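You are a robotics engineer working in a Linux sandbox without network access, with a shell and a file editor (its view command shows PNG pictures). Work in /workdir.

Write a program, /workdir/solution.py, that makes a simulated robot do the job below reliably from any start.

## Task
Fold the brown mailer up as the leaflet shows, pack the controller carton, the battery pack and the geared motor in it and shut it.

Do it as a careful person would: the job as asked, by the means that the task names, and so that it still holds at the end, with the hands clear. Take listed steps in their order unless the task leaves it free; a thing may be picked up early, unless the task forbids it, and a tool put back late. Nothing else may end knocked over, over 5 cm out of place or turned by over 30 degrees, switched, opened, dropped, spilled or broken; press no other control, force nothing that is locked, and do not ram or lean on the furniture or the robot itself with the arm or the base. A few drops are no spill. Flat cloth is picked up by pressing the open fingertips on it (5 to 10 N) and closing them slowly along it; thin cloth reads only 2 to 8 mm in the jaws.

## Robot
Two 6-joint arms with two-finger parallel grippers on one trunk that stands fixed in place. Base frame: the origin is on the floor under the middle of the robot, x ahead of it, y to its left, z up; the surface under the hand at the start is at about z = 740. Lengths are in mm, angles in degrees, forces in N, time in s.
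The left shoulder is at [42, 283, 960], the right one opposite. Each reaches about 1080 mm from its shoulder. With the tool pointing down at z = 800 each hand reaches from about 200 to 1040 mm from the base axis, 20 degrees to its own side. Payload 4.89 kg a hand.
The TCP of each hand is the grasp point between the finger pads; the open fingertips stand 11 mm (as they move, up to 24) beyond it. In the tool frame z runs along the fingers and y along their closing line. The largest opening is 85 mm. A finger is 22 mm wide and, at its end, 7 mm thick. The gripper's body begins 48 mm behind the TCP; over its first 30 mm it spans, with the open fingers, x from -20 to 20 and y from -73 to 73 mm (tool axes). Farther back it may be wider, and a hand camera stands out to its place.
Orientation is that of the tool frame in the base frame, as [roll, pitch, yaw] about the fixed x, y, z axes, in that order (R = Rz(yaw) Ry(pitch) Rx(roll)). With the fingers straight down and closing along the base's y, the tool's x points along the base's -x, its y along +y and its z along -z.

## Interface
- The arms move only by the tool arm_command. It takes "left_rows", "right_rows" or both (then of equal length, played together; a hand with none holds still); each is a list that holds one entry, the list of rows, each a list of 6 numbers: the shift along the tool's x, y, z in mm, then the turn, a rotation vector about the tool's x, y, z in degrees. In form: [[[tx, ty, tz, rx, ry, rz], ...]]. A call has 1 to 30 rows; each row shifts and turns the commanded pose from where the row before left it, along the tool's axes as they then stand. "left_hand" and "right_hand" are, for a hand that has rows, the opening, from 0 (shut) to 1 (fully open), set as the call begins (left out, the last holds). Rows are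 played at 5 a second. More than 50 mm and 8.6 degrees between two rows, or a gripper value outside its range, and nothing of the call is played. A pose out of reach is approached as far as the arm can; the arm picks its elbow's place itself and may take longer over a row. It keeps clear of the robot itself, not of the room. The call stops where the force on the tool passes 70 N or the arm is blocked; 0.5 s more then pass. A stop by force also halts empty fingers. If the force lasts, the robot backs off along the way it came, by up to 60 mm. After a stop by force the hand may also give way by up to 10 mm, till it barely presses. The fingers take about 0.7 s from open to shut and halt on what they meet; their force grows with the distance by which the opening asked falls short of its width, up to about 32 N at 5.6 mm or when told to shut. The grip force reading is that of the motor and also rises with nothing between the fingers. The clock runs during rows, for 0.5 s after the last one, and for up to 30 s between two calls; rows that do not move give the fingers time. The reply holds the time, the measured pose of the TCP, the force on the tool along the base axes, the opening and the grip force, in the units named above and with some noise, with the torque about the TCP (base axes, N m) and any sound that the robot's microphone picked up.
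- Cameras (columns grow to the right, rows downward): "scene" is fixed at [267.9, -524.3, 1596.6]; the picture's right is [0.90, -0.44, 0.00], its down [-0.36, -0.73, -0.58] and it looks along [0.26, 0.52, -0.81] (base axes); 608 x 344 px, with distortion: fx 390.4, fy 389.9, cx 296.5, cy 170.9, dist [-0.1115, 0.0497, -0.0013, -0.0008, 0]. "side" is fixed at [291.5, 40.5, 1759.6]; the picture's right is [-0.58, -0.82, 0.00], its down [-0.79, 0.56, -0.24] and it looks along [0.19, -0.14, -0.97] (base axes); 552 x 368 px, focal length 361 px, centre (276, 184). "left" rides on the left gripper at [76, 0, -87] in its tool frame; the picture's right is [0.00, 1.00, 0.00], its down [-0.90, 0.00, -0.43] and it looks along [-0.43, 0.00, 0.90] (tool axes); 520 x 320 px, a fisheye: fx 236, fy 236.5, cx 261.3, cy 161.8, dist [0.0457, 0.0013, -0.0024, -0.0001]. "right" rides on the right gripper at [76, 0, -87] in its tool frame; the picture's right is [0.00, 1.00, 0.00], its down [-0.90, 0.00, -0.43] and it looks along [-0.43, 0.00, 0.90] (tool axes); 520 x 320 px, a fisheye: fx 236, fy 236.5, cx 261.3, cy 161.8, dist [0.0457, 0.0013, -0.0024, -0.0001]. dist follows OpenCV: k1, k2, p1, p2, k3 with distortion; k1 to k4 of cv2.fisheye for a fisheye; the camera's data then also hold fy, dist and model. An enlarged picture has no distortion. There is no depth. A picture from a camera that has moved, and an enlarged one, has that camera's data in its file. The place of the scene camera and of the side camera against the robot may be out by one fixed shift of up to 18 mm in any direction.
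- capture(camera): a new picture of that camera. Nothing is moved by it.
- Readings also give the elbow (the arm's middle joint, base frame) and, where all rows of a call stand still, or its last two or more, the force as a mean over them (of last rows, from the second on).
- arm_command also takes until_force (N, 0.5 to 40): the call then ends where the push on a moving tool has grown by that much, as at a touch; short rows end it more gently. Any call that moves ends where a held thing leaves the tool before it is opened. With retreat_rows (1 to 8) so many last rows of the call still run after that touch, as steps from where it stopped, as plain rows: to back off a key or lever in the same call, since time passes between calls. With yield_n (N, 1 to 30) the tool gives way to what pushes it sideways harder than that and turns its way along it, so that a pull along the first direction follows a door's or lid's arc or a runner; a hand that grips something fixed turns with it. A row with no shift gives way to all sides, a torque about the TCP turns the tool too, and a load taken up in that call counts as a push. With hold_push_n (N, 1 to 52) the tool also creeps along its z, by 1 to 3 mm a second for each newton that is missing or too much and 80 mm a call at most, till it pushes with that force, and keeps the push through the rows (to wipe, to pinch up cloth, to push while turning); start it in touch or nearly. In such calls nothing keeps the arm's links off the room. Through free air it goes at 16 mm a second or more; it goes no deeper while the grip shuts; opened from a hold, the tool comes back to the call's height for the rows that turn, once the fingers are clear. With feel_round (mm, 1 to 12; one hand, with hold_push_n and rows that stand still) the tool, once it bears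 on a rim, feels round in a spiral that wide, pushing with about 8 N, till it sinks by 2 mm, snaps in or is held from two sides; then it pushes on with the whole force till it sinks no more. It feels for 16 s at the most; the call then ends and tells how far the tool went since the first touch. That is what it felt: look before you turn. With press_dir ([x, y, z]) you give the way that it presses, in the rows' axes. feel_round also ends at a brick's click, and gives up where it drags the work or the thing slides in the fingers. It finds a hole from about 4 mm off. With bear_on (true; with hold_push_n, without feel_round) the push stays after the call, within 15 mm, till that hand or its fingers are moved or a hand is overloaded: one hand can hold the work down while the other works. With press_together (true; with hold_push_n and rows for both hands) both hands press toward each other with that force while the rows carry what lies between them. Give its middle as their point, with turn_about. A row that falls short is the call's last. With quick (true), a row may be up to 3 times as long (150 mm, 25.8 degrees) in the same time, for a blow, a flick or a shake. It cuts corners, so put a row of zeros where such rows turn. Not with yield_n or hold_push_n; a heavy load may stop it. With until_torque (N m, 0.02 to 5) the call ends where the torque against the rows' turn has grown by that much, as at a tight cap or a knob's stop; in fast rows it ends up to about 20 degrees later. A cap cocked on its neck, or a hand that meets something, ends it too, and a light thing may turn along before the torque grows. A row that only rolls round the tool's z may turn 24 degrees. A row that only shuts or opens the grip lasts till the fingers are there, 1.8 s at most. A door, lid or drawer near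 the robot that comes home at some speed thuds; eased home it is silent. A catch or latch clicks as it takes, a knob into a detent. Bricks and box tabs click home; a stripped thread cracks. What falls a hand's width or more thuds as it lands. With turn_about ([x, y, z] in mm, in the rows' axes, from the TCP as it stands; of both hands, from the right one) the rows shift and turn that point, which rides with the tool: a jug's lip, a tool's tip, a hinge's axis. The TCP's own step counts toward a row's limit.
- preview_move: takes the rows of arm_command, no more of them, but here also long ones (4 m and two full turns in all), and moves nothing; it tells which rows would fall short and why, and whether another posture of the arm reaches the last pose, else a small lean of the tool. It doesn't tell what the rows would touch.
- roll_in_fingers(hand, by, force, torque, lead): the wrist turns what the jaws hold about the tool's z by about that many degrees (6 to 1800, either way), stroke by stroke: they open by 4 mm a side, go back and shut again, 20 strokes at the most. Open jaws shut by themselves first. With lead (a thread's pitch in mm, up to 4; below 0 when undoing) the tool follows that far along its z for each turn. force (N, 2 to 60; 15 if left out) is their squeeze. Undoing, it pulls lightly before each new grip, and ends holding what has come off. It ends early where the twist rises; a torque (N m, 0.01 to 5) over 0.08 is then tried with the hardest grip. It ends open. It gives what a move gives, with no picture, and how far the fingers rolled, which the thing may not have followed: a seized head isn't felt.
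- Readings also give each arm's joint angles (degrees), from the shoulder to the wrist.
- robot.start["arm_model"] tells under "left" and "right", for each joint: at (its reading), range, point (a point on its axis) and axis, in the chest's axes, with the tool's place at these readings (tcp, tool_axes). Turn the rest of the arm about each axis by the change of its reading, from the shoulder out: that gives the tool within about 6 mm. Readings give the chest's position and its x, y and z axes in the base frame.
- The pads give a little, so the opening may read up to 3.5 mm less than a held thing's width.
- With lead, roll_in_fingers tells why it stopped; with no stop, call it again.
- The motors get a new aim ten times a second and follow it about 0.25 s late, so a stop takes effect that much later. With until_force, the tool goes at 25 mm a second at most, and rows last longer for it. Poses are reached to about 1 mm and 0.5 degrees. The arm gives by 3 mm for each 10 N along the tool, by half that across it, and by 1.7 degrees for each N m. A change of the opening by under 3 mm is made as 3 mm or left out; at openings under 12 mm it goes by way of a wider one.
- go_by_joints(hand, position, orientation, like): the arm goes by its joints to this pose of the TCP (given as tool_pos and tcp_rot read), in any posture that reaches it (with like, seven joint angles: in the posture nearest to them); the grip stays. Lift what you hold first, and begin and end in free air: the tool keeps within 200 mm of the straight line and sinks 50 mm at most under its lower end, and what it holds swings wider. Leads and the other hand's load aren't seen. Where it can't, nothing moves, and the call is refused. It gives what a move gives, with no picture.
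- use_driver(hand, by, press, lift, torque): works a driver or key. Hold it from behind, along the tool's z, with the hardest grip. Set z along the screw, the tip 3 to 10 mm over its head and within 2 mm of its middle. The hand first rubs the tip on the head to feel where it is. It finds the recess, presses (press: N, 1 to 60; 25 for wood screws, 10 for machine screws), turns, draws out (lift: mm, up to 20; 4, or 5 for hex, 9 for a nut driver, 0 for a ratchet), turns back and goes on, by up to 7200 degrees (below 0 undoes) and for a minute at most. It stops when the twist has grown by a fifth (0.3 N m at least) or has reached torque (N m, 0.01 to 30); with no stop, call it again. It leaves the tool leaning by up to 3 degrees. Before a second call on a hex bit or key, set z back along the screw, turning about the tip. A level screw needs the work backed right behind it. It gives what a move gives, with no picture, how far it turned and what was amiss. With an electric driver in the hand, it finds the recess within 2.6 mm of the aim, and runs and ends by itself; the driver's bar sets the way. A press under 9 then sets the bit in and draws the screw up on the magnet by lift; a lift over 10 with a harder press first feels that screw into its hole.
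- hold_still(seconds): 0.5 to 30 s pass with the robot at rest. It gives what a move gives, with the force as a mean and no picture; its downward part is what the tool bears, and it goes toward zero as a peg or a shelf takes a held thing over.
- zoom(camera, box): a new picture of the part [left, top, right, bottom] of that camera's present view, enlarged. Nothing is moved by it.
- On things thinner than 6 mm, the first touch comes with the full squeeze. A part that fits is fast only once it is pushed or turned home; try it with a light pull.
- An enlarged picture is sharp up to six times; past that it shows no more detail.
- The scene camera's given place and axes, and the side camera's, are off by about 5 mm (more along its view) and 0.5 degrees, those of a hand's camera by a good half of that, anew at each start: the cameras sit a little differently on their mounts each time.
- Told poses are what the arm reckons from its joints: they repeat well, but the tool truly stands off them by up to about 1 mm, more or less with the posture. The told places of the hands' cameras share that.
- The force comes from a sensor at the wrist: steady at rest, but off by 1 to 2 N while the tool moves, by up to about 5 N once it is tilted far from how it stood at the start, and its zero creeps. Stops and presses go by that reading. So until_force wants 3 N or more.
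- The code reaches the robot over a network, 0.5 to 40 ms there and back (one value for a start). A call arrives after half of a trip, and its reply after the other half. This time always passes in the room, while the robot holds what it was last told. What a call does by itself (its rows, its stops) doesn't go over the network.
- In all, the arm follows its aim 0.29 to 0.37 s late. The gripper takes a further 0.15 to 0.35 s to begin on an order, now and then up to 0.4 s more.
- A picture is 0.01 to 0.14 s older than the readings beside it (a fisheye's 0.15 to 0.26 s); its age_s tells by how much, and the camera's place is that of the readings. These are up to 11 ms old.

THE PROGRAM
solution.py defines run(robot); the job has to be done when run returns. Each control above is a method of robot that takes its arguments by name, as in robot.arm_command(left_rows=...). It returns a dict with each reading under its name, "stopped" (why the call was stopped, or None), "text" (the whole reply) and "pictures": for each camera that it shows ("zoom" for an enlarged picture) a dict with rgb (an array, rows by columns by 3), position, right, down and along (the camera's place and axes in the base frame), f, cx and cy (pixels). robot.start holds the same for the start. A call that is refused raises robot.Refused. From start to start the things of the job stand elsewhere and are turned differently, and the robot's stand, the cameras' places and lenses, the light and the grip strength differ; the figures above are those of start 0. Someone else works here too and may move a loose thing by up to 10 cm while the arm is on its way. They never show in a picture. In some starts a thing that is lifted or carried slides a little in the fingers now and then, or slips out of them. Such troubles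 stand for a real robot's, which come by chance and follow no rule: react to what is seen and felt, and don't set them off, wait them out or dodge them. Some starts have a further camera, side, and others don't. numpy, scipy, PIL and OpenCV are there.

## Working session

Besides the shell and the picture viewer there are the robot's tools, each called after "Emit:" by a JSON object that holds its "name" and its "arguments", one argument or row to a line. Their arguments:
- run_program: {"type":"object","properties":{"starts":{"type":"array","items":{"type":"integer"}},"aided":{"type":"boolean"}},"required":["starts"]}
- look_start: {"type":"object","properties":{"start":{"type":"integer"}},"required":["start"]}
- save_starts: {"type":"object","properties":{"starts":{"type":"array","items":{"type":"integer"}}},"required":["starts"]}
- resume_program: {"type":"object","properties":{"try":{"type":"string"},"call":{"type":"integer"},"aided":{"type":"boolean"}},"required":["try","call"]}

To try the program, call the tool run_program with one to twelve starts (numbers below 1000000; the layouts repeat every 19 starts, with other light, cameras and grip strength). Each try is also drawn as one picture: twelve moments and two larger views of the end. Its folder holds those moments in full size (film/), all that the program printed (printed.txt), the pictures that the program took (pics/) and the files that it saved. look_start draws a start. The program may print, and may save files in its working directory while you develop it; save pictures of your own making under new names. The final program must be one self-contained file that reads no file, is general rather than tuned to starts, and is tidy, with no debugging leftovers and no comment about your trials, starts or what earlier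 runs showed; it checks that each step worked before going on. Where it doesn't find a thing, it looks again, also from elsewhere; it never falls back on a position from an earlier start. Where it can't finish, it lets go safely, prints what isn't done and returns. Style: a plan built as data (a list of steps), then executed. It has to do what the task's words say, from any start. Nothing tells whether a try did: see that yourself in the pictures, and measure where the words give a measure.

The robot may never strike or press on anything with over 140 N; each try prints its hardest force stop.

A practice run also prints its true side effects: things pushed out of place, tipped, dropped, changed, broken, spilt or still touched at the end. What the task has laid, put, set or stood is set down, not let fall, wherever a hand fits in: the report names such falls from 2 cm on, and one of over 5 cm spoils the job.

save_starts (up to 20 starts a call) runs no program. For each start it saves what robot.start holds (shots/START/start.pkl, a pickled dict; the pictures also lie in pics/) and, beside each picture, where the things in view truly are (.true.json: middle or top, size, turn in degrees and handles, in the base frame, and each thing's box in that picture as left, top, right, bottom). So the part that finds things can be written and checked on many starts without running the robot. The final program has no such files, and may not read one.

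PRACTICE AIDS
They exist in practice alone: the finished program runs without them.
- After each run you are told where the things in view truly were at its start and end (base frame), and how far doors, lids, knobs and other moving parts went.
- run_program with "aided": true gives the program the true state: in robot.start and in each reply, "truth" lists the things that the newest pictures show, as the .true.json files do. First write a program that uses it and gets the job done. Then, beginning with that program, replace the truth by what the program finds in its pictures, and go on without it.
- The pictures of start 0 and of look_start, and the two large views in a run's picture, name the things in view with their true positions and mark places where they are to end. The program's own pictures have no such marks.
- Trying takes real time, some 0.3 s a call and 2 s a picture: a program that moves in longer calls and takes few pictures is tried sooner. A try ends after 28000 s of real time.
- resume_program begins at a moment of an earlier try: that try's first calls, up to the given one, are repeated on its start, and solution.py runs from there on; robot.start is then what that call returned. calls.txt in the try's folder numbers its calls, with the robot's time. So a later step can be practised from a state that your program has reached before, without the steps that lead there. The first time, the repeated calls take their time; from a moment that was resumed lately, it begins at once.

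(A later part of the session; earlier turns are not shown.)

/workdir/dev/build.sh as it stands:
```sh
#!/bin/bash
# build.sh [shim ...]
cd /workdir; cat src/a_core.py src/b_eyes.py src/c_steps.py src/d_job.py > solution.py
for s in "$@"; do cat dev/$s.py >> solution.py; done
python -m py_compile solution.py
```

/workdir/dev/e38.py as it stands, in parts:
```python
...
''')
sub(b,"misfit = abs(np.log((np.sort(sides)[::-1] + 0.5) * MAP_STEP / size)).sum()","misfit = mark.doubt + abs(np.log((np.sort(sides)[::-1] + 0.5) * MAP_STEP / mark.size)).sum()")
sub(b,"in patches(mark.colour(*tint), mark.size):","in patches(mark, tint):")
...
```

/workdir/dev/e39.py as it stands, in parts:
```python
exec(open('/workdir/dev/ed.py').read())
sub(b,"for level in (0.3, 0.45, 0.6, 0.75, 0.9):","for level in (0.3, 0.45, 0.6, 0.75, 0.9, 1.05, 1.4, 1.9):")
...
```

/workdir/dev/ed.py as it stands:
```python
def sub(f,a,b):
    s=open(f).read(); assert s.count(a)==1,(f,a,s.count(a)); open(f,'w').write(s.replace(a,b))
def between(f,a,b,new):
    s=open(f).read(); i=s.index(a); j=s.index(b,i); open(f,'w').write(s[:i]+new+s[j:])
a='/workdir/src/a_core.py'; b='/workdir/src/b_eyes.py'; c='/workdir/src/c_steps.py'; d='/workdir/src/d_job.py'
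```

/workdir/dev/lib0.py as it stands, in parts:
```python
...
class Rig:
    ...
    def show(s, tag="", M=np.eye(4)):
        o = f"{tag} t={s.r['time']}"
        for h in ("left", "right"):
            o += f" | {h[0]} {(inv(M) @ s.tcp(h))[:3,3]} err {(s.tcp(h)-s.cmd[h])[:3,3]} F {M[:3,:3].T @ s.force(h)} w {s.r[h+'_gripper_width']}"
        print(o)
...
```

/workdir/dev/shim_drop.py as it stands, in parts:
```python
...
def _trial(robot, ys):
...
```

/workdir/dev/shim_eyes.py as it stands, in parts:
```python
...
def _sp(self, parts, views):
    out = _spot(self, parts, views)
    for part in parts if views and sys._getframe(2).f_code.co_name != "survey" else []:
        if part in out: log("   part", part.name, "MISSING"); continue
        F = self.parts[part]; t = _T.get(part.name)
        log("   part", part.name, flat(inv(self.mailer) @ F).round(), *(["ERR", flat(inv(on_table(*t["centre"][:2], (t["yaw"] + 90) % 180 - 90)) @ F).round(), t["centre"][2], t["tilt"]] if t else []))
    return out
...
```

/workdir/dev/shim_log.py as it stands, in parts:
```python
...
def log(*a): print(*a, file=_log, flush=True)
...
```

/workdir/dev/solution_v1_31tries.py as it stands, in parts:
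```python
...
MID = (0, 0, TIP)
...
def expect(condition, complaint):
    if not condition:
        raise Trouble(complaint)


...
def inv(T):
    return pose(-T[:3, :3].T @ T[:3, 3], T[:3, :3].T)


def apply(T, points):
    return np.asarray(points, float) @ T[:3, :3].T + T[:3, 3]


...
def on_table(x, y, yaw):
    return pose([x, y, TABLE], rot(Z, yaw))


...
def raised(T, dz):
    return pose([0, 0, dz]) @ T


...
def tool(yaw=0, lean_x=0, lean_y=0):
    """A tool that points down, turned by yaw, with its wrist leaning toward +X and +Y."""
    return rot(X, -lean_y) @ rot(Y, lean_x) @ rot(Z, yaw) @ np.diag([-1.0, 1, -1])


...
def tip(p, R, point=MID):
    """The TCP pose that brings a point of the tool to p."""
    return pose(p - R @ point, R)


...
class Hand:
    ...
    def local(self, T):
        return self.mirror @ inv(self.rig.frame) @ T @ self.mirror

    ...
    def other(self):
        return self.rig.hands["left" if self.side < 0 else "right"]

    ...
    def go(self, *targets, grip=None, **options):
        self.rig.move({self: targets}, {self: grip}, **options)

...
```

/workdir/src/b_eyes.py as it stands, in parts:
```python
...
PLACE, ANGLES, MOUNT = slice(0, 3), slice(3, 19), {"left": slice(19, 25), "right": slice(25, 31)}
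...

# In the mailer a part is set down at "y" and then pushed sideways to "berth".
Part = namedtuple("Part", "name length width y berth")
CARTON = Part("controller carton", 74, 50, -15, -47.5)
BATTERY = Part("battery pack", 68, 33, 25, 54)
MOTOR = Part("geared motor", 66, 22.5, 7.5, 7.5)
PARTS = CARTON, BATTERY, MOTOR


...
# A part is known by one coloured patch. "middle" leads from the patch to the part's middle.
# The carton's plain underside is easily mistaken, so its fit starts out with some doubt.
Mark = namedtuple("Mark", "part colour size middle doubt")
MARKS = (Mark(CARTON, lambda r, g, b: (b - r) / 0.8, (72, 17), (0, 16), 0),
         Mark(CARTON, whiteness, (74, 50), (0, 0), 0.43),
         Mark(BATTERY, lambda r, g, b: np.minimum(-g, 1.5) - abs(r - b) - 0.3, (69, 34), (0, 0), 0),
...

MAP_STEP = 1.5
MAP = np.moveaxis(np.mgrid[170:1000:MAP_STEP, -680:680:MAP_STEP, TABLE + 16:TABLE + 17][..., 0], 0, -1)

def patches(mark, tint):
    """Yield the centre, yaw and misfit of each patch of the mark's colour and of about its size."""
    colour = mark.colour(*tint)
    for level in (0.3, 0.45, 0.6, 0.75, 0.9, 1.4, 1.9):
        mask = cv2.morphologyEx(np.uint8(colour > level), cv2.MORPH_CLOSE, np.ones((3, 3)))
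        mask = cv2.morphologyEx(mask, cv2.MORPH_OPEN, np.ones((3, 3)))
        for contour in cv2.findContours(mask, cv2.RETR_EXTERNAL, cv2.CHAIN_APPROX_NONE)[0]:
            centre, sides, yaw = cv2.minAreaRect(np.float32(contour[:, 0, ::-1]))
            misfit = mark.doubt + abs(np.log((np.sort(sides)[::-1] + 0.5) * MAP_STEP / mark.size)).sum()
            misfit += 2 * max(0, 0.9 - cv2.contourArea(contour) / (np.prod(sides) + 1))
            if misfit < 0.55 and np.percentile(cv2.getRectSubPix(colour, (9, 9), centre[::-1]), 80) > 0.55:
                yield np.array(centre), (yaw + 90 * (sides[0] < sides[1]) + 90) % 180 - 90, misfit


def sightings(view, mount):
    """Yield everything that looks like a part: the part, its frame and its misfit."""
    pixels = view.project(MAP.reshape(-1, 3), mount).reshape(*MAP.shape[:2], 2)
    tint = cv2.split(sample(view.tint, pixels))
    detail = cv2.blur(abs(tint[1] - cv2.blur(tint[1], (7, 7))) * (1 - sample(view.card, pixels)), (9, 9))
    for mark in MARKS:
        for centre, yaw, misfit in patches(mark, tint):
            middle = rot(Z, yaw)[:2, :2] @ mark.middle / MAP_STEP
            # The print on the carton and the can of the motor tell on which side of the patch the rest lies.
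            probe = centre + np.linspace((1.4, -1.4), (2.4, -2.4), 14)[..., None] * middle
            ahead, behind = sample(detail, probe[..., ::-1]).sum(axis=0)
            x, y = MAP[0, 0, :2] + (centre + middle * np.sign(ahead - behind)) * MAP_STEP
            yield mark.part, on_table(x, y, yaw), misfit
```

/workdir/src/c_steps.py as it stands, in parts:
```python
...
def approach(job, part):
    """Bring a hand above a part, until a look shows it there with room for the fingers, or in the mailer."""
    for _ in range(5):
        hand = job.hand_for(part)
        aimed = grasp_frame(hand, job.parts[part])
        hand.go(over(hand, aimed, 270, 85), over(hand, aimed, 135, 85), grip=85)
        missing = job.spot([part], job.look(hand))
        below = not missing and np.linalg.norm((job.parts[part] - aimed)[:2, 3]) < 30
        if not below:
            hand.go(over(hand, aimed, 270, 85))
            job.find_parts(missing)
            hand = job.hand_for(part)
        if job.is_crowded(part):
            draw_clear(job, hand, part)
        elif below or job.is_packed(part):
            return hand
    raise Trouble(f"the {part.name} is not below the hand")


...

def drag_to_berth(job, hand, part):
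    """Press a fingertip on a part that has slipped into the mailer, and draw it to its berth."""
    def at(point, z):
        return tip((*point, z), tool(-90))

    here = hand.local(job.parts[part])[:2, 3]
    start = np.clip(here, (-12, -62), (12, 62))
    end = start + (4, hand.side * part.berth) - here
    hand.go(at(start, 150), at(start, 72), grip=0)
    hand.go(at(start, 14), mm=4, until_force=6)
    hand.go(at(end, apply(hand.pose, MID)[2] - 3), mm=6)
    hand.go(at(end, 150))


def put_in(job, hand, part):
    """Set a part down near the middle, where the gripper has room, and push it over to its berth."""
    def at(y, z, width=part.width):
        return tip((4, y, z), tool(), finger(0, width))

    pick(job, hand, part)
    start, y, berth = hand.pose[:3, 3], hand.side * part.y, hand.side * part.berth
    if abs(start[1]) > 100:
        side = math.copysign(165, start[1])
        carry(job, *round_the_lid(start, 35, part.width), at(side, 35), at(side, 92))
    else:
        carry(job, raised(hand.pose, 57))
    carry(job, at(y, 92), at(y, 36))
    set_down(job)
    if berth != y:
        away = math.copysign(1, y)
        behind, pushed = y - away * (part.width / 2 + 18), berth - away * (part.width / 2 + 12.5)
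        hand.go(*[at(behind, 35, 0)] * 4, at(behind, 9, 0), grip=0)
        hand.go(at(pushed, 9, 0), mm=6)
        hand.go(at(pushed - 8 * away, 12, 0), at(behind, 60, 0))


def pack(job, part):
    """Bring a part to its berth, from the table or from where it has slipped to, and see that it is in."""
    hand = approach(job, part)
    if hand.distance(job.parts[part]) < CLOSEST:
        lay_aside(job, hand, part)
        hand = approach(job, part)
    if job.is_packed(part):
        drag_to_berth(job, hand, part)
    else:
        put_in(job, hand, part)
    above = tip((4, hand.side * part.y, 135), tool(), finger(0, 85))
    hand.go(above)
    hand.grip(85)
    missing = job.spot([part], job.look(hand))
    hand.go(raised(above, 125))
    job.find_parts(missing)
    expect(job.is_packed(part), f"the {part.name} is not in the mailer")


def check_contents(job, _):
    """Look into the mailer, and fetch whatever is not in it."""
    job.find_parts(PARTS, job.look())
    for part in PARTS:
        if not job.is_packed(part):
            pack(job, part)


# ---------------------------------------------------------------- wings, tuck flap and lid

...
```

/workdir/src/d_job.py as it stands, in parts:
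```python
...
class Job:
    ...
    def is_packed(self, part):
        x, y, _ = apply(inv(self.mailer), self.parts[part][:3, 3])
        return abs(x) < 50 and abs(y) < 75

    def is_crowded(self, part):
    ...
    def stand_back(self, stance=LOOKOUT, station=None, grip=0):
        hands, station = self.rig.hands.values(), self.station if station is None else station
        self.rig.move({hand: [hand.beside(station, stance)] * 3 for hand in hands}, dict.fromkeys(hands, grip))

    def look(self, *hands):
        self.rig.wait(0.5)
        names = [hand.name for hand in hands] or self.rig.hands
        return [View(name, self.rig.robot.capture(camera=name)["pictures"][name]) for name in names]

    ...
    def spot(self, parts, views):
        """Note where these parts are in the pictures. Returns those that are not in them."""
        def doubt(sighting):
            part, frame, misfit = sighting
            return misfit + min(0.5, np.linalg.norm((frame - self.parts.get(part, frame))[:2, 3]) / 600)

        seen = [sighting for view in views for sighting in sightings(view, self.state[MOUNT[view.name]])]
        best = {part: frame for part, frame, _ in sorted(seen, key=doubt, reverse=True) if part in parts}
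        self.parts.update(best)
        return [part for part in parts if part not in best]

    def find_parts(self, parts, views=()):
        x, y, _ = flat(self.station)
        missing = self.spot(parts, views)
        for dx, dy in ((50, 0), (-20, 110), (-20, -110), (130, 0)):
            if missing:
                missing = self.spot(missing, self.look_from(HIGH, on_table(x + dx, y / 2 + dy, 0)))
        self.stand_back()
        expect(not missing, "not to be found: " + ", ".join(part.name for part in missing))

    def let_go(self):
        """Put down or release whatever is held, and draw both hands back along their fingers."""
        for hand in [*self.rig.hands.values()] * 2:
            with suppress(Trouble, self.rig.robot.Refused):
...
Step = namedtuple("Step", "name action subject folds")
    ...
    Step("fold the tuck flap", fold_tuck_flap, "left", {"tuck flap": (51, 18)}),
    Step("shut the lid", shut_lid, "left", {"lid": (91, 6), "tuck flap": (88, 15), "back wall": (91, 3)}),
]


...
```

```bash
cd /workdir && for r in runs/06[3-8]*; do [ -f $r/log.txt ] && echo "$r $(grep -A1 -E ' pack:' $r/log.txt | grep '  part' | sed -E 's/ +part (controller|geared)? ?//; s/ERR.*//' | tr '\n' ' ' | tr -s ' ')"; done | cut -c1-260; grep -n -B2 -A12 "shut the lid" runs/077*/log.txt | cut -c1-220 | tail -60
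```

```text
runs/063_start20 carton [ 4. -46.6 0.2] battery pack [ 8.6 56.7 0.2] 
runs/063_start21 carton [ 2.9 -45.9 -0.1] battery pack [ 7.8 56.8 -0.2] motor [ 4.6 9.7 -0.1] 
runs/063_start23 carton [ 4.3 -47.4 0.4] battery pack [ 5.2 54.2 0.4] motor [5.3 6.9 0.5] 
runs/063_start24 carton [ 9.3 -48.3 -1.7] battery pack [ 8.3 53.4 1.4] motor [6.5 6.7 1.4] 
runs/064_start19 carton [ 3. -46. -1.] battery pack [14. 56. -0.] motor [ 5. 10. -0.] 
runs/064_start22 carton [ 7. -48. -1.] battery pack [ 6. 57. -1.] motor [ 5. 9. -1.] 
runs/064_start25 carton [ 8. -47. 0.] battery pack [ 4. 55. 0.] motor [5. 8. 0.] 
runs/064_start26 carton [ 7. -47. -1.] battery pack [ 8. 54. 2.] motor [7. 6. 2.] 
runs/064_start28 carton [ 4. -48. -1.] battery pack [ 7. 54. -0.] motor [6. 7. 2.] 
runs/064_start29 carton [ 4. -48. -0.] battery pack [ 6. 55. -2.] motor [ 7. 7. -0.] 
runs/064_start37 
runs/064_start39 carton [ 7. -47. -2.] battery pack [ 7. 55. -0.] 
runs/065_start22 
runs/066_start22 
runs/067_start30 carton [ 5. -48. -2.] battery pack [ 7. 54. 1.] motor [9. 5. 1.] 
runs/067_start32 carton [ 7. -46. -1.] battery pack [10. 53. 1.] motor [3. 6. 1.] 
runs/067_start33 carton [ 9. -48. -0.] battery pack [10. 56. 1.] motor [ 8. 7. -0.] 
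runs/067_start34 
runs/067_start36 carton [ 4. -48. -1.] battery pack [ 5. 54. 1.] motor [7. 6. 3.] 
runs/067_start37 carton [ 4. -51. -1.] battery pack [ 4. 54. 1.] motor [ 4. 8. -1.] 
runs/067_start39 carton [ 5. -48. -1.] battery pack [10. 54. 2.] motor [8. 6. 2.] 
runs/067_start48 carton [ 7. -48. -1.] battery pack [ 7. 56. -1.] motor [ 5. 6. -1.] 
runs/068_start34 
183-823 stand_back:1153 L(-2,162,311) w0.0 R(2,158,311) w0.0 |  @4,-2,-0 t0
184-   seen [ 432.  -102.4   -0.7] bw=91 fw=91 lbe=87 lfe=87 liw=86 llw=87 low=91 lwt=93 l=-15 rbe=87 rfe=87 riw=86 rlw=87 row=90 rwt=92 tf=50 ERR [-4.   1.5  0.3] 
185:== shut the lid
186-827 hold_rim:1005 R(-27,98,75) w0.0 |  @4,-2,-0 t0
187-828 hold_rim:1006 R(-27,98,66) e-1,-1,9 F-5,0,24 w0.0 |  @4,-2,-0 t0
188-830 shut_lid:1047 L(65,15,173) w85.3 r(-27,98,65) e-1,-1,9 F-6,0,26 w0.0 |  @4,-1,-0 t0
189-833 shut_lid:1049 L(-35,15,149) F2,0,3 w85.6 r(-26,98,65) e-1,-1,9 F-5,1,25 w0.0 | l=42 @4,-1,-0 t0
190-834 shut_lid:1050 L(-25,15,144) w64.5 r(-26,98,65) e-1,-1,9 F-4,1,25 w0.0 |  @4,-1,-0 t0
191-836 straddle:1042 L(-24,15,133) w62.1 r(-26,98,65) e-1,-1,9 F-5,1,26 w0.0 | tf=60 @4,-1,-0 t0
192-837 straddle:1042 L(-19,15,127) w57.2 r(-26,98,65) e-1,-1,9 F-4,0,25 w0.0 | tf=75 @4,-1,-0 t0
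193-838 straddle:1042 L(-17,15,124) e-1,0,2 F-1,1,3 w50.8 r(-26,98,65) e-1,-0,9 F-4,1,26 w0.0 | tf=89 @4,-1,-0 t0
194-840 straddle:1042 L(-14,15,119) e0,0,2 F1,-0,3 w42.4 r(-26,98,65) e-1,-0,9 F-4,1,24 w0.0 | l=45 tf=106 @4,-1,-0 t0
195-841 straddle:1042 L(-22,15,107) w42.1 r(-26,98,65) e-1,-0,9 F-3,1,25 w0.0 | l=54 @4,-1,-0 t0
196-842 straddle:1042 L(-26,15,97) F0,-1,3 w42.1 r(-26,98,65) e-1,-0,9 F-3,1,24 w0.0 | l=60 @4,-1,-0 t0
197-843 straddle:1042 L(-28,15,91) e-1,0,2 w41.6 r(-26,98,65) e-1,-0,9 F-3,0,24 w0.0 | l=65 @4,-1,-0 t0
```

```bash
cd /workdir && tail -16 runs/077*/log.txt | cut -c1-240; for r in runs/067_start3[0236] runs/064_start2[58]; do echo $r; tail -9 $r/log.txt | cut -c1-200; done; ls runs/077*; ls runs/077*/film
```

```text
836 straddle:1042 L(-24,15,133) w62.1 r(-26,98,65) e-1,-1,9 F-5,1,26 w0.0 | tf=60 @4,-1,-0 t0
837 straddle:1042 L(-19,15,127) w57.2 r(-26,98,65) e-1,-1,9 F-4,0,25 w0.0 | tf=75 @4,-1,-0 t0
838 straddle:1042 L(-17,15,124) e-1,0,2 F-1,1,3 w50.8 r(-26,98,65) e-1,-0,9 F-4,1,26 w0.0 | tf=89 @4,-1,-0 t0
840 straddle:1042 L(-14,15,119) e0,0,2 F1,-0,3 w42.4 r(-26,98,65) e-1,-0,9 F-4,1,24 w0.0 | l=45 tf=106 @4,-1,-0 t0
841 straddle:1042 L(-22,15,107) w42.1 r(-26,98,65) e-1,-0,9 F-3,1,25 w0.0 | l=54 @4,-1,-0 t0
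842 straddle:1042 L(-26,15,97) F0,-1,3 w42.1 r(-26,98,65) e-1,-0,9 F-3,1,24 w0.0 | l=60 @4,-1,-0 t0
843 straddle:1042 L(-28,15,91) e-1,0,2 w41.6 r(-26,98,65) e-1,-0,9 F-3,0,24 w0.0 | l=65 @4,-1,-0 t0
844 shut_lid:1053 L(-38,16,90) w60.8 r(-26,98,65) e-1,-0,9 F-3,0,25 w0.0 | llw=89 @4,-1,-0 t0
845 shut_lid:1055 L(-45,15,85) w60.8 r(-26,98,65) e-1,-0,9 F-3,-0,24 w0.0 | l=74 tf=102 @4,-1,1 t0
846 shut_lid:1055 L(-47,15,81) e0,0,3 F1,1,8 w61.3 r(-26,98,65) e-1,-0,9 F-3,1,25 w0.0 | l=79 tf=99 @4,-1,1 t0
848 shut_lid:1057 L(-44,16,74) e4,1,7 F9,5,13 w64.8 r(-26,97,65) e-1,-1,9 F-4,-1,25 w0.0 |  @-5,2,6 t0
853 shut_lid:1059 L(-47,15,149) w60.5 r(-26,98,65) e-1,-1,8 F-3,-1,23 w0.0 |  @-9,3,8 t0
854 leave_rim:1011 R(-26,128,147) w0.0 |  @-9,3,8 t0
857 stand_back:1153 L(-2,162,310) w0.0 R(2,158,310) w0.0 |  @-9,3,8 t0
   seen [419.8 -97.3   6.8] bw=91 fw=88 lbe=87 lfe=87 liw=86 llw=88 low=89 lwt=92 l=91 rbe=87 rfe=87 riw=86 rlw=88 row=89 rwt=92 tf=88 ERR [-3.   2.1 -0.2] l=12 tf=-11
!! DONE bw=91 fw=88 lbe=87 lfe=87 liw=86 llw=88 low=89 lwt=92 l=91 rbe=87 rfe=87 riw=86 rlw=88 row=89 rwt=92 tf=88
runs/067_start30
678 shut_lid:976 L(-36,15,89) w60.5 r(-24,97,65) e1,-1,8 F-2,-1,26 w0.0 | tf=104
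678 shut_lid:978 L(-44,15,84) w60.5 r(-24,97,65) e1,-1,8 F-2,-1,25 w0.0 | l=73 tf=102
679 shut_lid:978 L(-47,15,78) w60.5 r(-24,97,65) e1,-1,8 F-2,-1,26 w0.0 | l=81 tf=98
681 shut_lid:980 L(-47,15,67) F-1,0,4 w60.5 r(-24,98,65) e1,-1,8 F-2,-1,25 w0.0 | l=91 tf=88
685 shut_lid:982 L(-47,15,146) w60.1 r(-23,98,65) e1,-1,8 F-2,-0,25 w0.0 | 
687 leave_rim:939 R(-25,129,145) w0.0 | 
689 stand_back:1069 L(-4,160,310) w0.0 R(4,160,309) w0.0 | 
   seen [453.2   3.8  -1.2] bw=91 fw=90 lbe=87 lfe=87 liw=86 llw=88 low=90 lwt=93 l=91 rbe=87 rfe=87 riw=86 rlw=88 row=89 rwt=92 tf=88 ERR [ 0.2 -0.2 -0.2] 
!! The mailer is packed and shut.
runs/067_start32
692 shut_lid:976 L(-37,15,90) w61.1 r(-24,97,65) e1,-1,9 F-3,-2,28 w0.0 | tf=105
693 shut_lid:978 L(-46,15,84) w61.1 r(-24,97,65) e1,-1,9 F-3,-1,28 w0.0 | l=73 tf=102
694 shut_lid:978 L(-47,15,77) w60.8 r(-24,98,65) e1,-1,9 F-3,-1,27 w0.0 | llw=89 l=80 tf=98
695 shut_lid:980 L(-48,15,66) F-1,0,5 w60.8 r(-23,98,65) e1,-1,9 F-2,-1,28 w0.0 | l=91 tf=88
700 shut_lid:982 L(-48,15,146) w60.8 r(-24,98,65) e1,-1,9 F-2,-0,27 w0.0 | 
701 leave_rim:939 R(-25,128,145) w0.0 | 
704 stand_back:1069 L(-4,161,310) w0.0 R(4,159,309) w0.0 | 
   seen [459.  -47.1  -1.2] bw=91 fw=90 lbe=87 lfe=87 liw=86 llw=88 low=90 lwt=93 l=91 rbe=87 rfe=87 riw=86 rlw=88 row=90 rwt=93 tf=88 ERR [ 1.  -0.1 -0.2] 
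!! The mailer is packed and shut.
runs/067_start33
720 shut_lid:976 L(-37,15,90) F3,-0,3 w60.9 r(-25,98,64) e-0,-1,8 F-3,2,22 w0.0 | tf=104
721 shut_lid:978 L(-46,15,85) w60.5 r(-25,98,64) e-0,-1,8 F-3,2,22 w0.0 | l=73 tf=102
723 shut_lid:978 L(-47,16,77) w59.8 r(-25,98,64) e-0,-1,8 F-3,2,23 w0.0 | l=81 tf=97
724 shut_lid:980 L(-47,16,66) F-0,0,4 w60.5 r(-25,98,64) e-0,-1,8 F-3,2,22 w0.0 | l=91 tf=88
729 shut_lid:982 L(-48,16,145) w59.8 r(-25,98,64) e-0,-1,8 F-3,2,22 w0.0 | 
730 leave_rim:939 R(-27,128,146) e-2,-1,-1 w0.0 | 
732 stand_back:1069 L(1,161,309) e-2,1,-1 w0.0 R(-5,159,310) e-2,-1,0 w0.0 | 
   seen [455.6  40.4   1.3] bw=91 fw=90 lbe=87 lfe=87 liw=86 llw=88 low=90 lwt=93 l=91 rbe=87 rfe=87 riw=86 rlw=88 row=89 rwt=93 tf=88 ERR [-0.4  0.4  0.3] 
!! The mailer is packed and shut.
runs/067_start36
690 shut_lid:976 L(-37,16,90) F4,-1,3 w60.9 r(-24,98,65) e1,-0,8 F-2,2,23 w0.0 | tf=104
690 shut_lid:978 L(-45,15,85) F3,-1,2 w60.9 r(-24,98,65) e1,-0,8 F-3,2,23 w0.0 | l=72 tf=102
691 shut_lid:978 L(-48,15,78) w60.5 r(-24,98,65) e1,-0,8 F-2,1,23 w0.0 | l=81 tf=98
692 shut_lid:980 L(-48,15,66) F-0,0,4 w60.5 r(-24,98,65) e1,-1,8 F-2,1,23 w0.0 | l=91 tf=88
697 shut_lid:982 L(-49,15,146) w59.8 r(-24,98,65) e1,-1,8 F-2,2,22 w0.0 | 
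699 leave_rim:939 R(-25,128,146) w0.0 | 
701 stand_back:1069 L(-13,160,309) w0.0 R(13,158,310) w0.0 | 
   seen [449.4  21.4  -4.5] bw=91 fw=90 lbe=87 lfe=87 liw=86 llw=88 low=90 lwt=93 l=91 rbe=87 rfe=87 riw=86 rlw=88 row=90 rwt=93 tf=88 ERR [ 1.4  0.5 -0.5] 
!! The mailer is packed and shut.
runs/064_start25
610 shut_lid:957 L(-37,15,90) w60.4 r(-24,96,65) e1,-2,9 F-3,1,26 w0.0 | l=65 tf=105
610 shut_lid:959 L(-44,15,86) e1,0,2 w60.8 r(-24,96,65) e1,-2,9 F-3,1,25 w0.0 | l=71
611 shut_lid:959 L(-48,15,79) e-0,0,2 w60.4 r(-24,96,65) e1,-2,9 F-3,1,26 w0.0 | l=80 tf=98
612 shut_lid:961 L(-48,15,68) e-0,0,2 w60.4 r(-23,96,65) e1,-2,9 F-2,1,25 w0.0 | l=90 tf=89
617 shut_lid:963 L(-48,15,149) w60.4 r(-23,96,65) e1,-2,9 F-2,1,25 w0.0 | 
619 leave_rim:920 R(-25,127,146) e-0,-2,0 w0.0 | 
621 stand_back:1051 L(2,160,311) w0.0 R(-2,158,310) e-0,-2,0 w0.0 | 
   seen [458.4 -47.6   0.8] bw=91 fw=90 lbe=87 lfe=87 liw=86 llw=88 low=90 lwt=93 l=91 rbe=87 rfe=87 riw=86 rlw=88 row=90 rwt=93 tf=88 ERR [ 1.4  0.4 -0.2] liw=-4
!! The mailer is packed and shut.
runs/064_start28
627 shut_lid:957 L(-39,15,91) w61.2 r(-23,98,65) e1,-1,9 F-4,-2,25 w0.0 | tf=104
628 shut_lid:959 L(-47,15,85) w61.2 r(-23,98,65) e1,-1,9 F-3,-2,25 w0.0 | l=73 tf=102
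628 shut_lid:959 L(-49,15,79) F-1,-0,3 w60.8 r(-23,98,65) e1,-1,9 F-3,-2,25 w0.0 | l=81 tf=98
630 shut_lid:961 L(-49,15,67) F-1,-1,3 w60.8 r(-23,98,65) e1,-1,9 F-3,-3,24 w0.0 | l=91 tf=88
634 shut_lid:963 L(-50,16,147) w60.8 r(-23,98,65) e1,-1,9 F-3,-2,25 w0.0 | lwt=92
636 leave_rim:920 R(-25,127,147) e-1,-2,0 w0.0 | 
638 stand_back:1051 L(-8,160,310) w0.0 R(6,159,310) w0.0 | 
   seen [448.5 -89.3  -2.5] bw=91 fw=90 lbe=87 lfe=87 liw=86 llw=88 low=90 lwt=93 l=90 rbe=87 rfe=87 riw=86 rlw=88 row=90 rwt=93 tf=88 ERR [-0.5 -0.3 -0.5] 
!! The mailer is packed and shut.
calls.txt
film
film.png
log.txt
looks.pkl
pics
printed.txt
solution.py
00_459s.png
01_485s.png
02_515s.png
03_543s.png
04_572s.png
05_602s.png
06_649s.png
07_682s.png
08_718s.png
09_758s.png
10_842s.png
11_858s.png
```

```bash
cd /workdir && cat > dev/e40.py <<'EOF'
import sys; sys.path.insert(0,'/workdir/dev')
from ed import *
# --- eyes
sub(b,'''# In the mailer a part is set down at "y" and then pushed sideways to "berth".
Part = namedtuple("Part", "name length width y berth")
CARTON = Part("controller carton", 74, 50, -15, -47.5)
BATTERY = Part("battery pack", 68, 33, 25, 54)
MOTOR = Part("geared motor", 66, 22.5, 7.5, 7.5)
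PARTS = CARTON, BATTERY, MOTOR
''','''# In the mailer a part is set down at "y" and then pushed sideways to "berth", give or take "play".
Part = namedtuple("Part", "name length width y berth play")
CARTON = Part("controller carton", 74, 50, -15, -47.5, 7)
BATTERY = Part("battery pack", 68, 33, 25, 54, 7)
MOTOR = Part("geared motor", 66, 22.5, 7.5, 7.5, 18)
PARTS = CARTON, BATTERY, MOTOR


def lies_in(mailer, place):
    x, y, _ = apply(inv(mailer), place[:3, 3])
    return abs(x) < 50 and abs(y) < 75
''')
sub(b,'''# The carton's plain underside is easily mistaken, so its fit starts out with some doubt.''',
'''# The carton's plain underside is easily mistaken, the more so outside the mailer: its fit starts out with some doubt.''')
sub(b,'''Mark(CARTON, whiteness, (74, 50), (0, 0), 0.43),''','''Mark(CARTON, whiteness, (74, 50), (0, 0), 0.215),''')
sub(b,'''MAP_STEP = 1.5
''','''WORST_FIT = 0.55
MAP_STEP = 1.5
''')
sub(b,'''misfit = mark.doubt + abs(np.log(''','''misfit = abs(np.log(''')
sub(b,'''if misfit < 0.55 and np.percentile''','''if misfit < WORST_FIT and np.percentile''')
sub(b,'''def sightings(view, mount):''','''def sightings(view, mount, mailer):''')
sub(b,'''            x, y = MAP[0, 0, :2] + (centre + middle * np.sign(ahead - behind)) * MAP_STEP
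            yield mark.part, on_table(x, y, yaw), misfit''','''            place = on_table(*MAP[0, 0, :2] + (centre + middle * np.sign(ahead - behind)) * MAP_STEP, yaw)
            misfit += mark.doubt * (1 if lies_in(mailer, place) else 2)
            if misfit < WORST_FIT:
                yield mark.part, place, misfit''')
# --- steps
sub(c,'''        elif below or job.is_packed(part):''','''        elif below or missing and job.is_packed(part):''')
between(c,'def drag_to_berth','def put_in','''def push_to_berth(job, hand, part):
    """Push a part that has slipped into the mailer to its berth: by its side or, if no finger fits there, by its top."""
    def at(y, z):
        return tip((4, y, z), tool(-90))

    here = hand.local(job.parts[part])[1, 3]
    way = hand.side * part.berth - here
    behind = here - math.copysign(part.width / 2 + 11, way)
    start = np.clip(behind - math.copysign(6, way), -66, 66)
    hand.go(at(start, 150), at(start, 72), grip=0)
    hand.go(at(start, 9), mm=4, until_force=6)
    height = apply(hand.pose, MID)[2]
    hand.go(at(behind + way, 9) if height < 14 else at(start + way, height - 4), mm=6)
    hand.go(raised(hand.pose, 140))


''')
sub(c,'''and see that it is in."""''','''and see that it is there."""''')
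sub(c,'''    if job.is_packed(part):
        drag_to_berth(job, hand, part)
    else:
        put_in(job, hand, part)
''','''    if not job.is_packed(part):
        put_in(job, hand, part)
    elif not job.is_berthed(part):
        push_to_berth(job, hand, part)
''')
sub(c,'''    expect(job.is_packed(part), f"the {part.name} is not in the mailer")
''','''    expect(job.is_berthed(part), f"the {part.name} is not at its berth in the mailer")
''')
sub(c,'''    """Look into the mailer, and fetch whatever is not in it."""
    job.find_parts(PARTS, job.look())
''','''    """Look into the mailer and round it, and fetch whatever has come to lie outside."""
    job.search_parts(PARTS, job.look())
''')
open(c,'a').write('''

def press_lid_home(job, hand):
    """Feel whether the lid is down at the height of the walls."""
    def at(z):
        return tip((-46, 0, z), tool(-90))

    hand.go(at(150), at(100), grip=0)
    hand.go(at(63), mm=2, until_force=8)
    height = apply(hand.pose, MID)[2]
    hand.go(at(150))
    expect(height < 70, "the lid does not go down")
''')
# --- job
sub(d,'''        x, y, _ = apply(inv(self.mailer), self.parts[part][:3, 3])
        return abs(x) < 50 and abs(y) < 75
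''','''        return lies_in(self.mailer, self.parts[part])

    def is_berthed(self, part):
        y = apply(inv(self.mailer), self.parts[part][:3, 3])[1]
        return self.is_packed(part) and abs(y - part.berth) < part.play + 2 * self.attempt ** 2
''')
sub(d,'''sightings(view, self.state[MOUNT[view.name]])]''','''sightings(view, self.state[MOUNT[view.name]], self.mailer)]''')
sub(d,'''    def find_parts(self, parts, views=()):
        x, y, _''','''    def search_parts(self, parts, views):
        """Look from elsewhere for the parts that these pictures don't show. Returns those that stay unseen."""
        x, y, _''')
sub(d,'''        self.stand_back()
        expect(not missing,''','''        self.stand_back()
        return missing

    def find_parts(self, parts, views=()):
        missing = self.search_parts(parts, views)
        expect(not missing,''')
sub(d,'''"back wall": (91, 3)}),
''','''"back wall": (91, 3)}),
    Step("press the lid home", press_lid_home, "left", {}),
''')
EOF
python dev/e40.py && sed -i 's/sys._getframe(2).f_code.co_name != "survey"/sys._getframe(3).f_code.co_name != "survey"/' dev/shim_eyes.py && cat > dev/x.py <<'EOF'


def run(robot): _trial(robot, (52, 62, 45))
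EOF
dev/build.sh shim_log shim_eyes shim_drop x && echo ok
```

```text
ok
```

Emit:
{"name": "resume_program", "arguments": {
  "try": "072_start90417",
  "call": 265,
  "aided": true
}}

```text
start 90417: the program ran to its end; ended at 908 s after 277 calls; force stops 0; side effects: km controller was dropped, not set down; km pack was dropped, not set down; km motor was dropped, not set down; controller carton was let fall 8 cm into its place; battery pack was let fall 8 cm into its place; geared motor was let fall 7 cm into its place; picture: runs/078_start90417/film.png
truly, at the start (base frame, mm): brown mailer middle [401.0, -99.0, 741.0], turned -88.0 degrees; controller carton middle [532.0, -337.0, 749.0], turned 23.0 degrees; brown mailer inside top [405.0, -99.0, 743.0], turned -88.0 degrees; battery pack middle [644.0, 273.0, 749.0], turned 14.0 degrees; geared motor middle [453.0, 297.0, 749.0], turned 12.0 degrees; brown mailer right lid wing middle [587.0, -198.0, 741.0], turned to 0.0 degrees (shut 90.0, open 0.0); brown mailer left back ear middle [487.0, 21.0, 741.0], turned to 0.0 degrees (shut 90.0, open 0.0); brown mailer left inner wall middle [394.0, 98.0, 741.0], turned to 0.0 degrees (shut 90.0, open 0.0); brown mailer left lid wing middle [579.0, 14.0, 741.0], turned to 0.0 degrees (shut 90.0, open 0.0); brown mailer left wall top middle [395.0, 63.0, 741.0], turned to 0.0 degrees (shut 90.0, open 0.0); brown mailer right back ear middle [496.0, -212.0, 741.0], turned to 0.0 degrees (shut 90.0, open 0.0); leaflet middle [833.0, -112.0, 873.0], turned -94.0 degrees; brown mailer left outer wall middle [397.0, 27.0, 741.0], turned to -0.0 degrees (shut 90.0, open 0.0); brown mailer lid middle [583.0, -92.0, 741.0], turned to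 -0.0 degrees (shut 90.0, open 0.0); brown mailer tuck flap middle [669.0, -89.0, 741.0], turned to -0.0 degrees (shut 90.0, open 0.0); brown mailer back wall middle [493.0, -95.0, 741.0], turned to -0.0 degrees (shut 90.0, open 0.0)
truly, at the end (base frame, mm): brown mailer middle [442.0, -80.0, 741.0], turned -92.0 degrees; controller carton middle [441.0, -133.0, 752.0], turned -4.0 degrees; brown mailer inside top [446.0, -81.0, 743.0], turned -92.0 degrees; battery pack middle [440.0, -54.0, 752.0], turned 2.0 degrees; geared motor middle [438.0, -66.0, 770.0], turned -9.0 degrees; brown mailer right wall top middle [439.0, -171.0, 806.0], turned to 93.4 degrees (shut 90.0, open 0.0); brown mailer left wall top middle [445.0, 10.0, 806.0], turned to 91.9 degrees (shut 90.0, open 0.0); brown mailer right lid wing middle [440.0, -163.0, 780.0], turned to 89.1 degrees (shut 90.0, open 0.0); brown mailer left lid wing middle [445.0, 2.0, 780.0], turned to 89.1 degrees (shut 90.0, open 0.0); brown mailer right outer wall middle [438.0, -174.0, 774.0], turned to 89.6 degrees (shut 90.0, open 0.0); brown mailer left outer wall middle [445.0, 13.0, 774.0], turned to 89.6 degrees (shut 90.0, open 0.0); brown mailer right inner wall middle [439.0, -167.0, 774.0], turned to 86.0 degrees (shut 90.0, open 0.0); brown mailer left inner wall middle [445.0, 6.0, 774.0], turned to 87.4 degrees (shut 90.0, open 0.0); brown mailer lid middle [442.0, -80.0, 804.0], turned to 91.2 degrees (shut 90.0, open 0.0); brown mailer back wall middle [500.0, -82.0, 774.0], turned to 91.1 degrees (shut 90.0, open 0.0); brown mailer front wall middle [382.0, -78.0, 774.0], turned to 89.3 degrees (shut 90.0, open 0.0)
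truly, parts that move: brown mailer right lid wing turns from 90 (shut) to 0 (open) degrees: 0 at the start, 0 to 153.7 on the way, 89.1 at the end; brown mailer left back ear turns from 90 (shut) to 0 (open) degrees: 0 at the start, 0 to 89.5 on the way, 89.5 at the end; brown mailer left inner wall turns from 90 (shut) to 0 (open) degrees: 0 at the start, 0 to 87.4 on the way, 87.4 at the end; brown mailer left lid wing turns from 90 (shut) to 0 (open) degrees: 0 at the start, -0.8 to 150.9 on the way, 89.1 at the end; brown mailer left wall top turns from 90 (shut) to 0 (open) degrees: 0 at the start, 0 to 92.9 on the way, 91.9 at the end; brown mailer right back ear turns from 90 (shut) to 0 (open) degrees: 0 at the start, 0 to 89.5 on the way, 89.5 at the end; brown mailer left outer wall turns from 90 (shut) to 0 (open) degrees: -0 at the start, -0 to 89.6 on the way, 89.6 at the end; brown mailer lid turns from 90 (shut) to 0 (open) degrees: -0 at the start, -38.5 to 91.2 on the way, 91.2 at the end
DROP controller carton 52 -> [  7. -54.  -2.] 752.0 tilt 0 [743.0, 761.0]
   packed [  7. -54.  -2.] 0 [743.0, 761.0]
DROP TROUBLE stopped in row 6 (left hand): the held thing left the tool; the commanded pose is now the measured one
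DROP battery pack 62 -> [ 5. 62.  3.] 752.0 tilt 0 [743.0, 761.0]
   packed [ 4. 50.  3.] 0 [743.0, 761.0]
DROP geared motor 45 -> [ 1. 38. -9.] 770.0 tilt 0 [761.0, 780.0]
pack the geared motor: the geared motor is not at its berth in the mailer
   packed [ 2. 13. -7.] 0 [761.0, 780.0]
DONE bw=91 fw=90 lbe=87 lfe=87 liw=86 llw=88 low=91 lwt=93 l=91 rbe=87 rfe=87 riw=86 rlw=88 row=90 rwt=93 tf=88
```

```bash
cd /workdir && cat > dev/x.py <<'EOF'


def run(robot): _trial(robot, (108, 10, 150))
EOF
dev/build.sh shim_log shim_eyes shim_drop x && tail -12 runs/078*/log.txt | cut -c1-200
```

```text
886 shut_lid:1067 L(-48,14,67) F1,0,6 w60.8 r(-24,97,65) e1,-2,9 F-3,0,26 w0.0 | l=91 tf=88 @5,-2,0 t0
891 shut_lid:1069 L(-48,14,146) w60.5 r(-24,97,65) e1,-2,9 F-3,1,25 w0.0 |  @5,-1,0 t0
892 leave_rim:1021 R(-25,127,146) e0,-2,0 w0.0 |  @5,-1,0 t0
895 stand_back:1178 L(-6,159,310) w0.0 R(6,159,310) w0.0 |  @5,-1,0 t0
   seen [437.8 -79.3  -2.1] bw=91 fw=90 lbe=87 lfe=87 liw=86 llw=88 low=91 lwt=93 l=91 rbe=87 rfe=87 riw=86 rlw=88 row=90 rwt=93 tf=88 ERR [-4.2  0.6 -0.1] 
== press the lid home
899 press_lid_home:1078 L(-46,0,100) w0.0 |  @4,-1,0 t0
904 press_lid_home:1079 L(-45,-0,64) w0.0 |  @4,-1,0 t0
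905 press_lid_home:1081 L(-46,0,151) w0.0 |  @4,-1,0 t0
907 stand_back:1178 L(-5,159,311) w0.0 R(5,159,310) w0.0 |  @4,-1,0 t0
   seen [437.9 -79.2  -2. ] bw=91 fw=90 lbe=87 lfe=87 liw=86 llw=88 low=91 lwt=93 l=91 rbe=87 rfe=87 riw=86 rlw=88 row=90 rwt=93 tf=88 ERR [-4.1  0.7 -0. ] 
!! DONE bw=91 fw=90 lbe=87 lfe=87 liw=86 llw=88 low=91 lwt=93 l=91 rbe=87 rfe=87 riw=86 rlw=88 row=90 rwt=93 tf=88
```

Emit:
{"name": "resume_program", "arguments": {
  "try": "072_start90417",
  "call": 265,
  "aided": true
}}

```text
start 90417: the program ran to its end; ended at 950 s after 304 calls; force stops 0; side effects: none; picture: runs/079_start90417/film.png
truly, at the start (base frame, mm): brown mailer middle [401.0, -99.0, 741.0], turned -88.0 degrees; controller carton middle [532.0, -337.0, 749.0], turned 23.0 degrees; brown mailer inside top [405.0, -99.0, 743.0], turned -88.0 degrees; battery pack middle [644.0, 273.0, 749.0], turned 14.0 degrees; geared motor middle [453.0, 297.0, 749.0], turned 12.0 degrees; brown mailer right lid wing middle [587.0, -198.0, 741.0], turned to 0.0 degrees (shut 90.0, open 0.0); brown mailer left back ear middle [487.0, 21.0, 741.0], turned to 0.0 degrees (shut 90.0, open 0.0); brown mailer left inner wall middle [394.0, 98.0, 741.0], turned to 0.0 degrees (shut 90.0, open 0.0); brown mailer left lid wing middle [579.0, 14.0, 741.0], turned to 0.0 degrees (shut 90.0, open 0.0); brown mailer left wall top middle [395.0, 63.0, 741.0], turned to 0.0 degrees (shut 90.0, open 0.0); brown mailer right back ear middle [496.0, -212.0, 741.0], turned to 0.0 degrees (shut 90.0, open 0.0); leaflet middle [833.0, -112.0, 873.0], turned -94.0 degrees; brown mailer left outer wall middle [397.0, 27.0, 741.0], turned to -0.0 degrees (shut 90.0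, open 0.0); brown mailer lid middle [583.0, -92.0, 741.0], turned to -0.0 degrees (shut 90.0, open 0.0); brown mailer tuck flap middle [669.0, -89.0, 741.0], turned to -0.0 degrees (shut 90.0, open 0.0); brown mailer back wall middle [493.0, -95.0, 741.0], turned to -0.0 degrees (shut 90.0, open 0.0)
truly, at the end (base frame, mm): brown mailer middle [441.0, -80.0, 741.0], turned -92.0 degrees; controller carton middle [439.0, -124.0, 752.0], turned -3.0 degrees; brown mailer inside top [445.0, -80.0, 743.0], turned -92.0 degrees; battery pack middle [442.0, -24.0, 752.0], turned -2.0 degrees; geared motor middle [438.0, -70.0, 758.0], turned -2.0 degrees; brown mailer right wall top middle [438.0, -170.0, 806.0], turned to 93.3 degrees (shut 90.0, open 0.0); brown mailer left wall top middle [445.0, 11.0, 806.0], turned to 91.9 degrees (shut 90.0, open 0.0); brown mailer right lid wing middle [439.0, -162.0, 780.0], turned to 89.1 degrees (shut 90.0, open 0.0); brown mailer left lid wing middle [445.0, 3.0, 780.0], turned to 89.1 degrees (shut 90.0, open 0.0); brown mailer right outer wall middle [438.0, -173.0, 774.0], turned to 89.6 degrees (shut 90.0, open 0.0); brown mailer left outer wall middle [445.0, 14.0, 774.0], turned to 89.6 degrees (shut 90.0, open 0.0); brown mailer right inner wall middle [438.0, -166.0, 774.0], turned to 86.1 degrees (shut 90.0, open 0.0); brown mailer left inner wall middle [444.0, 7.0, 774.0], turned to 87.5 degrees (shut 90.0, open 0.0); brown mailer lid middle [442.0, -80.0, 804.0], turned to 91.2 degrees (shut 90.0, open 0.0); brown mailer back wall middle [500.0, -82.0, 774.0], turned to 91.1 degrees (shut 90.0, open 0.0); brown mailer front wall middle [382.0, -78.0, 774.0], turned to 89.3 degrees (shut 90.0, open 0.0)
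truly, parts that move: brown mailer right lid wing turns from 90 (shut) to 0 (open) degrees: 0 at the start, 0 to 153.6 on the way, 89.1 at the end; brown mailer left back ear turns from 90 (shut) to 0 (open) degrees: 0 at the start, 0 to 89.5 on the way, 89.5 at the end; brown mailer left inner wall turns from 90 (shut) to 0 (open) degrees: 0 at the start, 0 to 87.5 on the way, 87.5 at the end; brown mailer left lid wing turns from 90 (shut) to 0 (open) degrees: 0 at the start, -0.8 to 150 on the way, 89.1 at the end; brown mailer left wall top turns from 90 (shut) to 0 (open) degrees: 0 at the start, 0 to 92.9 on the way, 91.9 at the end; brown mailer right back ear turns from 90 (shut) to 0 (open) degrees: 0 at the start, 0 to 89.5 on the way, 89.5 at the end; brown mailer left outer wall turns from 90 (shut) to 0 (open) degrees: -0 at the start, -0 to 89.6 on the way, 89.6 at the end; brown mailer lid turns from 90 (shut) to 0 (open) degrees: -0 at the start, -38.5 to 91.2 on the way, 91.2 at the end
DROP controller carton 108 -> [  -3. -156.   -1.] 749.0 tilt 180 [740.0, 758.0]
   packed [  5. -48.  -1.] 180 [743.0, 761.0]
DROP TROUBLE stopped in row 1 (left hand): the held thing left the tool; the commanded pose is now the measured one
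DROP battery pack 10 -> [4. 9. 1.] 752.0 tilt 0 [743.0, 761.0]
pack the battery pack: the battery pack is not at its berth in the mailer
   packed [ 4. 55. -0.] 0 [743.0, 761.0]
DROP geared motor 150 -> [  7. 197.  -7.] 755.0 tilt 90 [732.0, 778.0]
   packed [ 2.  8. -0.] 90 [735.0, 781.0]
DONE bw=91 fw=90 lbe=87 lfe=87 liw=86 llw=88 low=91 lwt=93 l=90 rbe=87 rfe=87 riw=86 rlw=88 row=90 rwt=93 tf=88
```

```bash
cd /workdir && awk '/== pack the battery/,/== pack the geared/' runs/079*/log.txt | cut -c1-200 | head -50; tail -8 runs/079*/log.txt | cut -c1-200
```

```text
== pack the battery pack
645 approach:835 L(196,353,134) w85.3 |  @3,-1,1 t0
   part battery pack MISSING
648 approach:839 L(196,352,269) w85.3 |  @3,-1,1 t0
651 stand_back:1178 L(42,231,445) w0.0 R(53,147,445) w0.0 |  @3,-1,1 t0
   part battery pack [4. 4. 2.] ERR [-0. -5.  1.] 752.0 0
656 stand_back:1178 L(-5,159,309) w0.0 R(5,159,310) w0.0 |  @3,-1,1 t0
658 push_to_berth:907 L(4,-31,71) w0.0 |  @3,-1,1 t0
662 push_to_berth:908 L(4,-31,21) e0,-1,12 w0.0 |  @3,-1,1 t0 stopped in row 15 (left hand): the force on the tool changed by as much as was asked; the 
664 push_to_berth:910 L(5,19,20) e1,-1,4 F1,-4,9 w0.0 |  @3,2,-0 t0
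666 push_to_berth:911 L(5,19,161) w0.0 |  @3,2,-0 t0
669 pack:947 L(4,25,122) w0.0 |  @3,2,-0 t0
671 pack:948 L(4,25,135) w85.3 |  @3,2,-0 t0
   part battery pack [ 7. 44.  2.] ERR [ 2. -2.  2.] 752.0 0
674 pack:950 L(4,25,260) w85.3 |  @3,2,-0 t0
677 stand_back:1178 L(-5,159,310) w0.0 R(5,160,310) w0.0 |  @3,2,-0 t0
680 stand_back:1178 L(-5,164,322) w84.8 R(5,164,322) w85.3 |  @3,2,-0 t0
682 stand_back:1178 L(-5,159,310) w0.0 R(5,160,310) w0.0 |  @3,2,-0 t0
   seen [437.1 -77.5  -1.7] bw=89 fw=90 lbe=87 lfe=87 liw=86 low=90 lwt=93 l=-28 rbe=87 rfe=87 riw=86 row=90 rwt=93 ERR [-2.9  1.4  0.3] 
!! pack the battery pack: the battery pack is not at its berth in the mailer
687 approach:835 L(7,40,135) w85.3 |  @3,-1,-0 t0
   part battery pack [ 7. 41.  2.] ERR [ 2. -2.  2.] 752.0 0
692 push_to_berth:907 L(4,6,71) w0.0 |  @3,-1,-0 t0
696 push_to_berth:908 L(5,7,9) w0.0 |  @3,-1,-0 t0
697 push_to_berth:910 L(4,27,9) w0.0 |  @3,-1,-0 t0
698 push_to_berth:911 L(4,27,149) w0.0 |  @3,-1,-0 t0
702 pack:947 L(4,25,121) w0.0 |  @3,-1,-0 t0
704 pack:948 L(4,25,135) w85.3 |  @3,-1,-0 t0
   part battery pack [ 6. 52. -1.] ERR [ 2. -3. -1.] 752.0 0
706 pack:950 L(4,25,259) w85.3 |  @3,-1,-0 t0
710 stand_back:1178 L(-5,159,310) w0.0 R(5,159,310) w0.0 |  @3,-1,-0 t0
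711 stand_back:1178 L(-5,159,310) w0.0 R(5,160,310) w0.0 |  @3,-1,-0 t0
   seen [437.  -77.7  -1.7] bw=89 fw=90 lbe=87 lfe=87 liw=86 low=90 lwt=93 l=-27 rbe=87 rfe=87 riw=86 row=90 rwt=93 ERR [-3.   1.2  0.3] 
!!    packed [ 4. 55. -0.] 0 [743.0, 761.0]
717 approach:835 L(4,372,136) e-1,0,2 w84.8 |  @3,-1,-0 t0
   part geared motor [  7. 372.  13.] ERR [ 1. -4. -1.] 749.0 0
719 pick:854 L(6,372,37) w56.7 |  @3,-1,-0 t0
721 pick:855 L(6,372,10) w56.7 |  @3,-1,-0 t0
723 pick:857 L(6,372,5) w22.4 |  @3,-1,-0 t0
724 pick:860 L(6,372,36) w22.4 |  @3,-1,-0 t0
726 _drop:1451 L(3,165,34) w22.4 |  @3,-1,-0 t0
727 _drop:1451 L(3,165,92) w22.4 |  @3,-1,-0 t0
728 _drop:1451 L(4,150,92) w22.4 |  @3,-1,-0 t0
730 _drop:1452 L(4,150,93) w34.3 |  @3,-1,-0 t0
731 let_go:1254 L(4,150,93) w34.3 |  @3,-1,-0 t0
732 let_go:1260 L(3,150,163) w34.3 |  @3,-1,-0 t0
735 let_go:1261 L(3,149,268) w85.3 |  @3,-1,-0 t0
738 stand_back:1178 L(-6,164,322) w85.3 R(6,164,322) w85.3 |  @3,-1,-0 t0
741 stand_back:1178 L(-5,159,309) w0.0 R(5,160,310) w0.0 |  @3,-1,-0 t0
   seen [437.1 -77.5  -1.7] bw=89 fw=90 lbe=87 lfe=87 liw=86 low=90 lwt=93 l=-27 rbe=87 rfe=87 riw=86 row=89 rwt=93 ERR [-3.   1.4  0.3] 
   seen [437.5 -78.4  -2.1] bw=91 fw=90 lbe=87 lfe=87 liw=86 llw=88 low=91 lwt=93 l=91 rbe=87 rfe=87 riw=86 rlw=88 row=90 rwt=93 tf=88 ERR [-3.6  1.5 -0.1] 
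== press the lid home
941 press_lid_home:1078 L(-47,0,100) w0.0 |  @4,-2,0 t0
945 press_lid_home:1079 L(-46,0,64) w0.0 |  @4,-2,0 t0
946 press_lid_home:1081 L(-46,0,151) w0.0 |  @4,-2,0 t0
949 stand_back:1178 L(-6,160,311) w0.0 R(6,160,309) w0.0 |  @4,-2,0 t0
   seen [437.6 -78.4  -2.1] bw=91 fw=90 lbe=87 lfe=87 liw=86 llw=88 low=91 lwt=93 l=90 rbe=87 rfe=87 riw=86 rlw=88 row=90 rwt=93 tf=88 ERR [-3.5  1.5 -0.1] 
!! DONE bw=91 fw=90 lbe=87 lfe=87 liw=86 llw=88 low=91 lwt=93 l=90 rbe=87 rfe=87 riw=86 rlw=88 row=90 rwt=93 tf=88
```

```bash
cd /workdir && cat > dev/e41.py <<'EOF'
import sys; sys.path.insert(0,'/workdir/dev')
from ed import *
between(c,'def push_to_berth','def put_in','''def push_to_berth(job, hand, part):
    """Push a part that has slipped into the mailer to its berth: by its side or, if no finger fits there, by its top."""
    def at(y, z):
        return tip((4, y, z), tool(-90))

    ys = {other: hand.local(place)[1, 3] for other, place in job.parts.items() if job.is_packed(other)}
    way = hand.side * part.berth - ys[part]
    behind = ys[part] - math.copysign(part.width / 2 + 11, way)
    start = behind - math.copysign(6, way)
    if abs(start) > 68 or any(abs(y - start) < other.width / 2 + 13 for other, y in ys.items()):
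        start = np.clip(ys[part], -66, 66)
    hand.go(at(start, 150), at(start, 72), grip=0)
    hand.go(at(start, 9), mm=4, until_force=6)
    height = apply(hand.pose, MID)[2]
    hand.go(at(behind + way, 9) if height < 14 else at(start + way, height - 4), mm=6)
    hand.go(raised(hand.pose, 140))


''')
EOF
python dev/e41.py; cat > dev/x.py <<'EOF'


def run(robot): _trial(robot, (-20, 0, 62))
EOF
dev/build.sh shim_log shim_eyes shim_drop x
```

```text
(no output)
```

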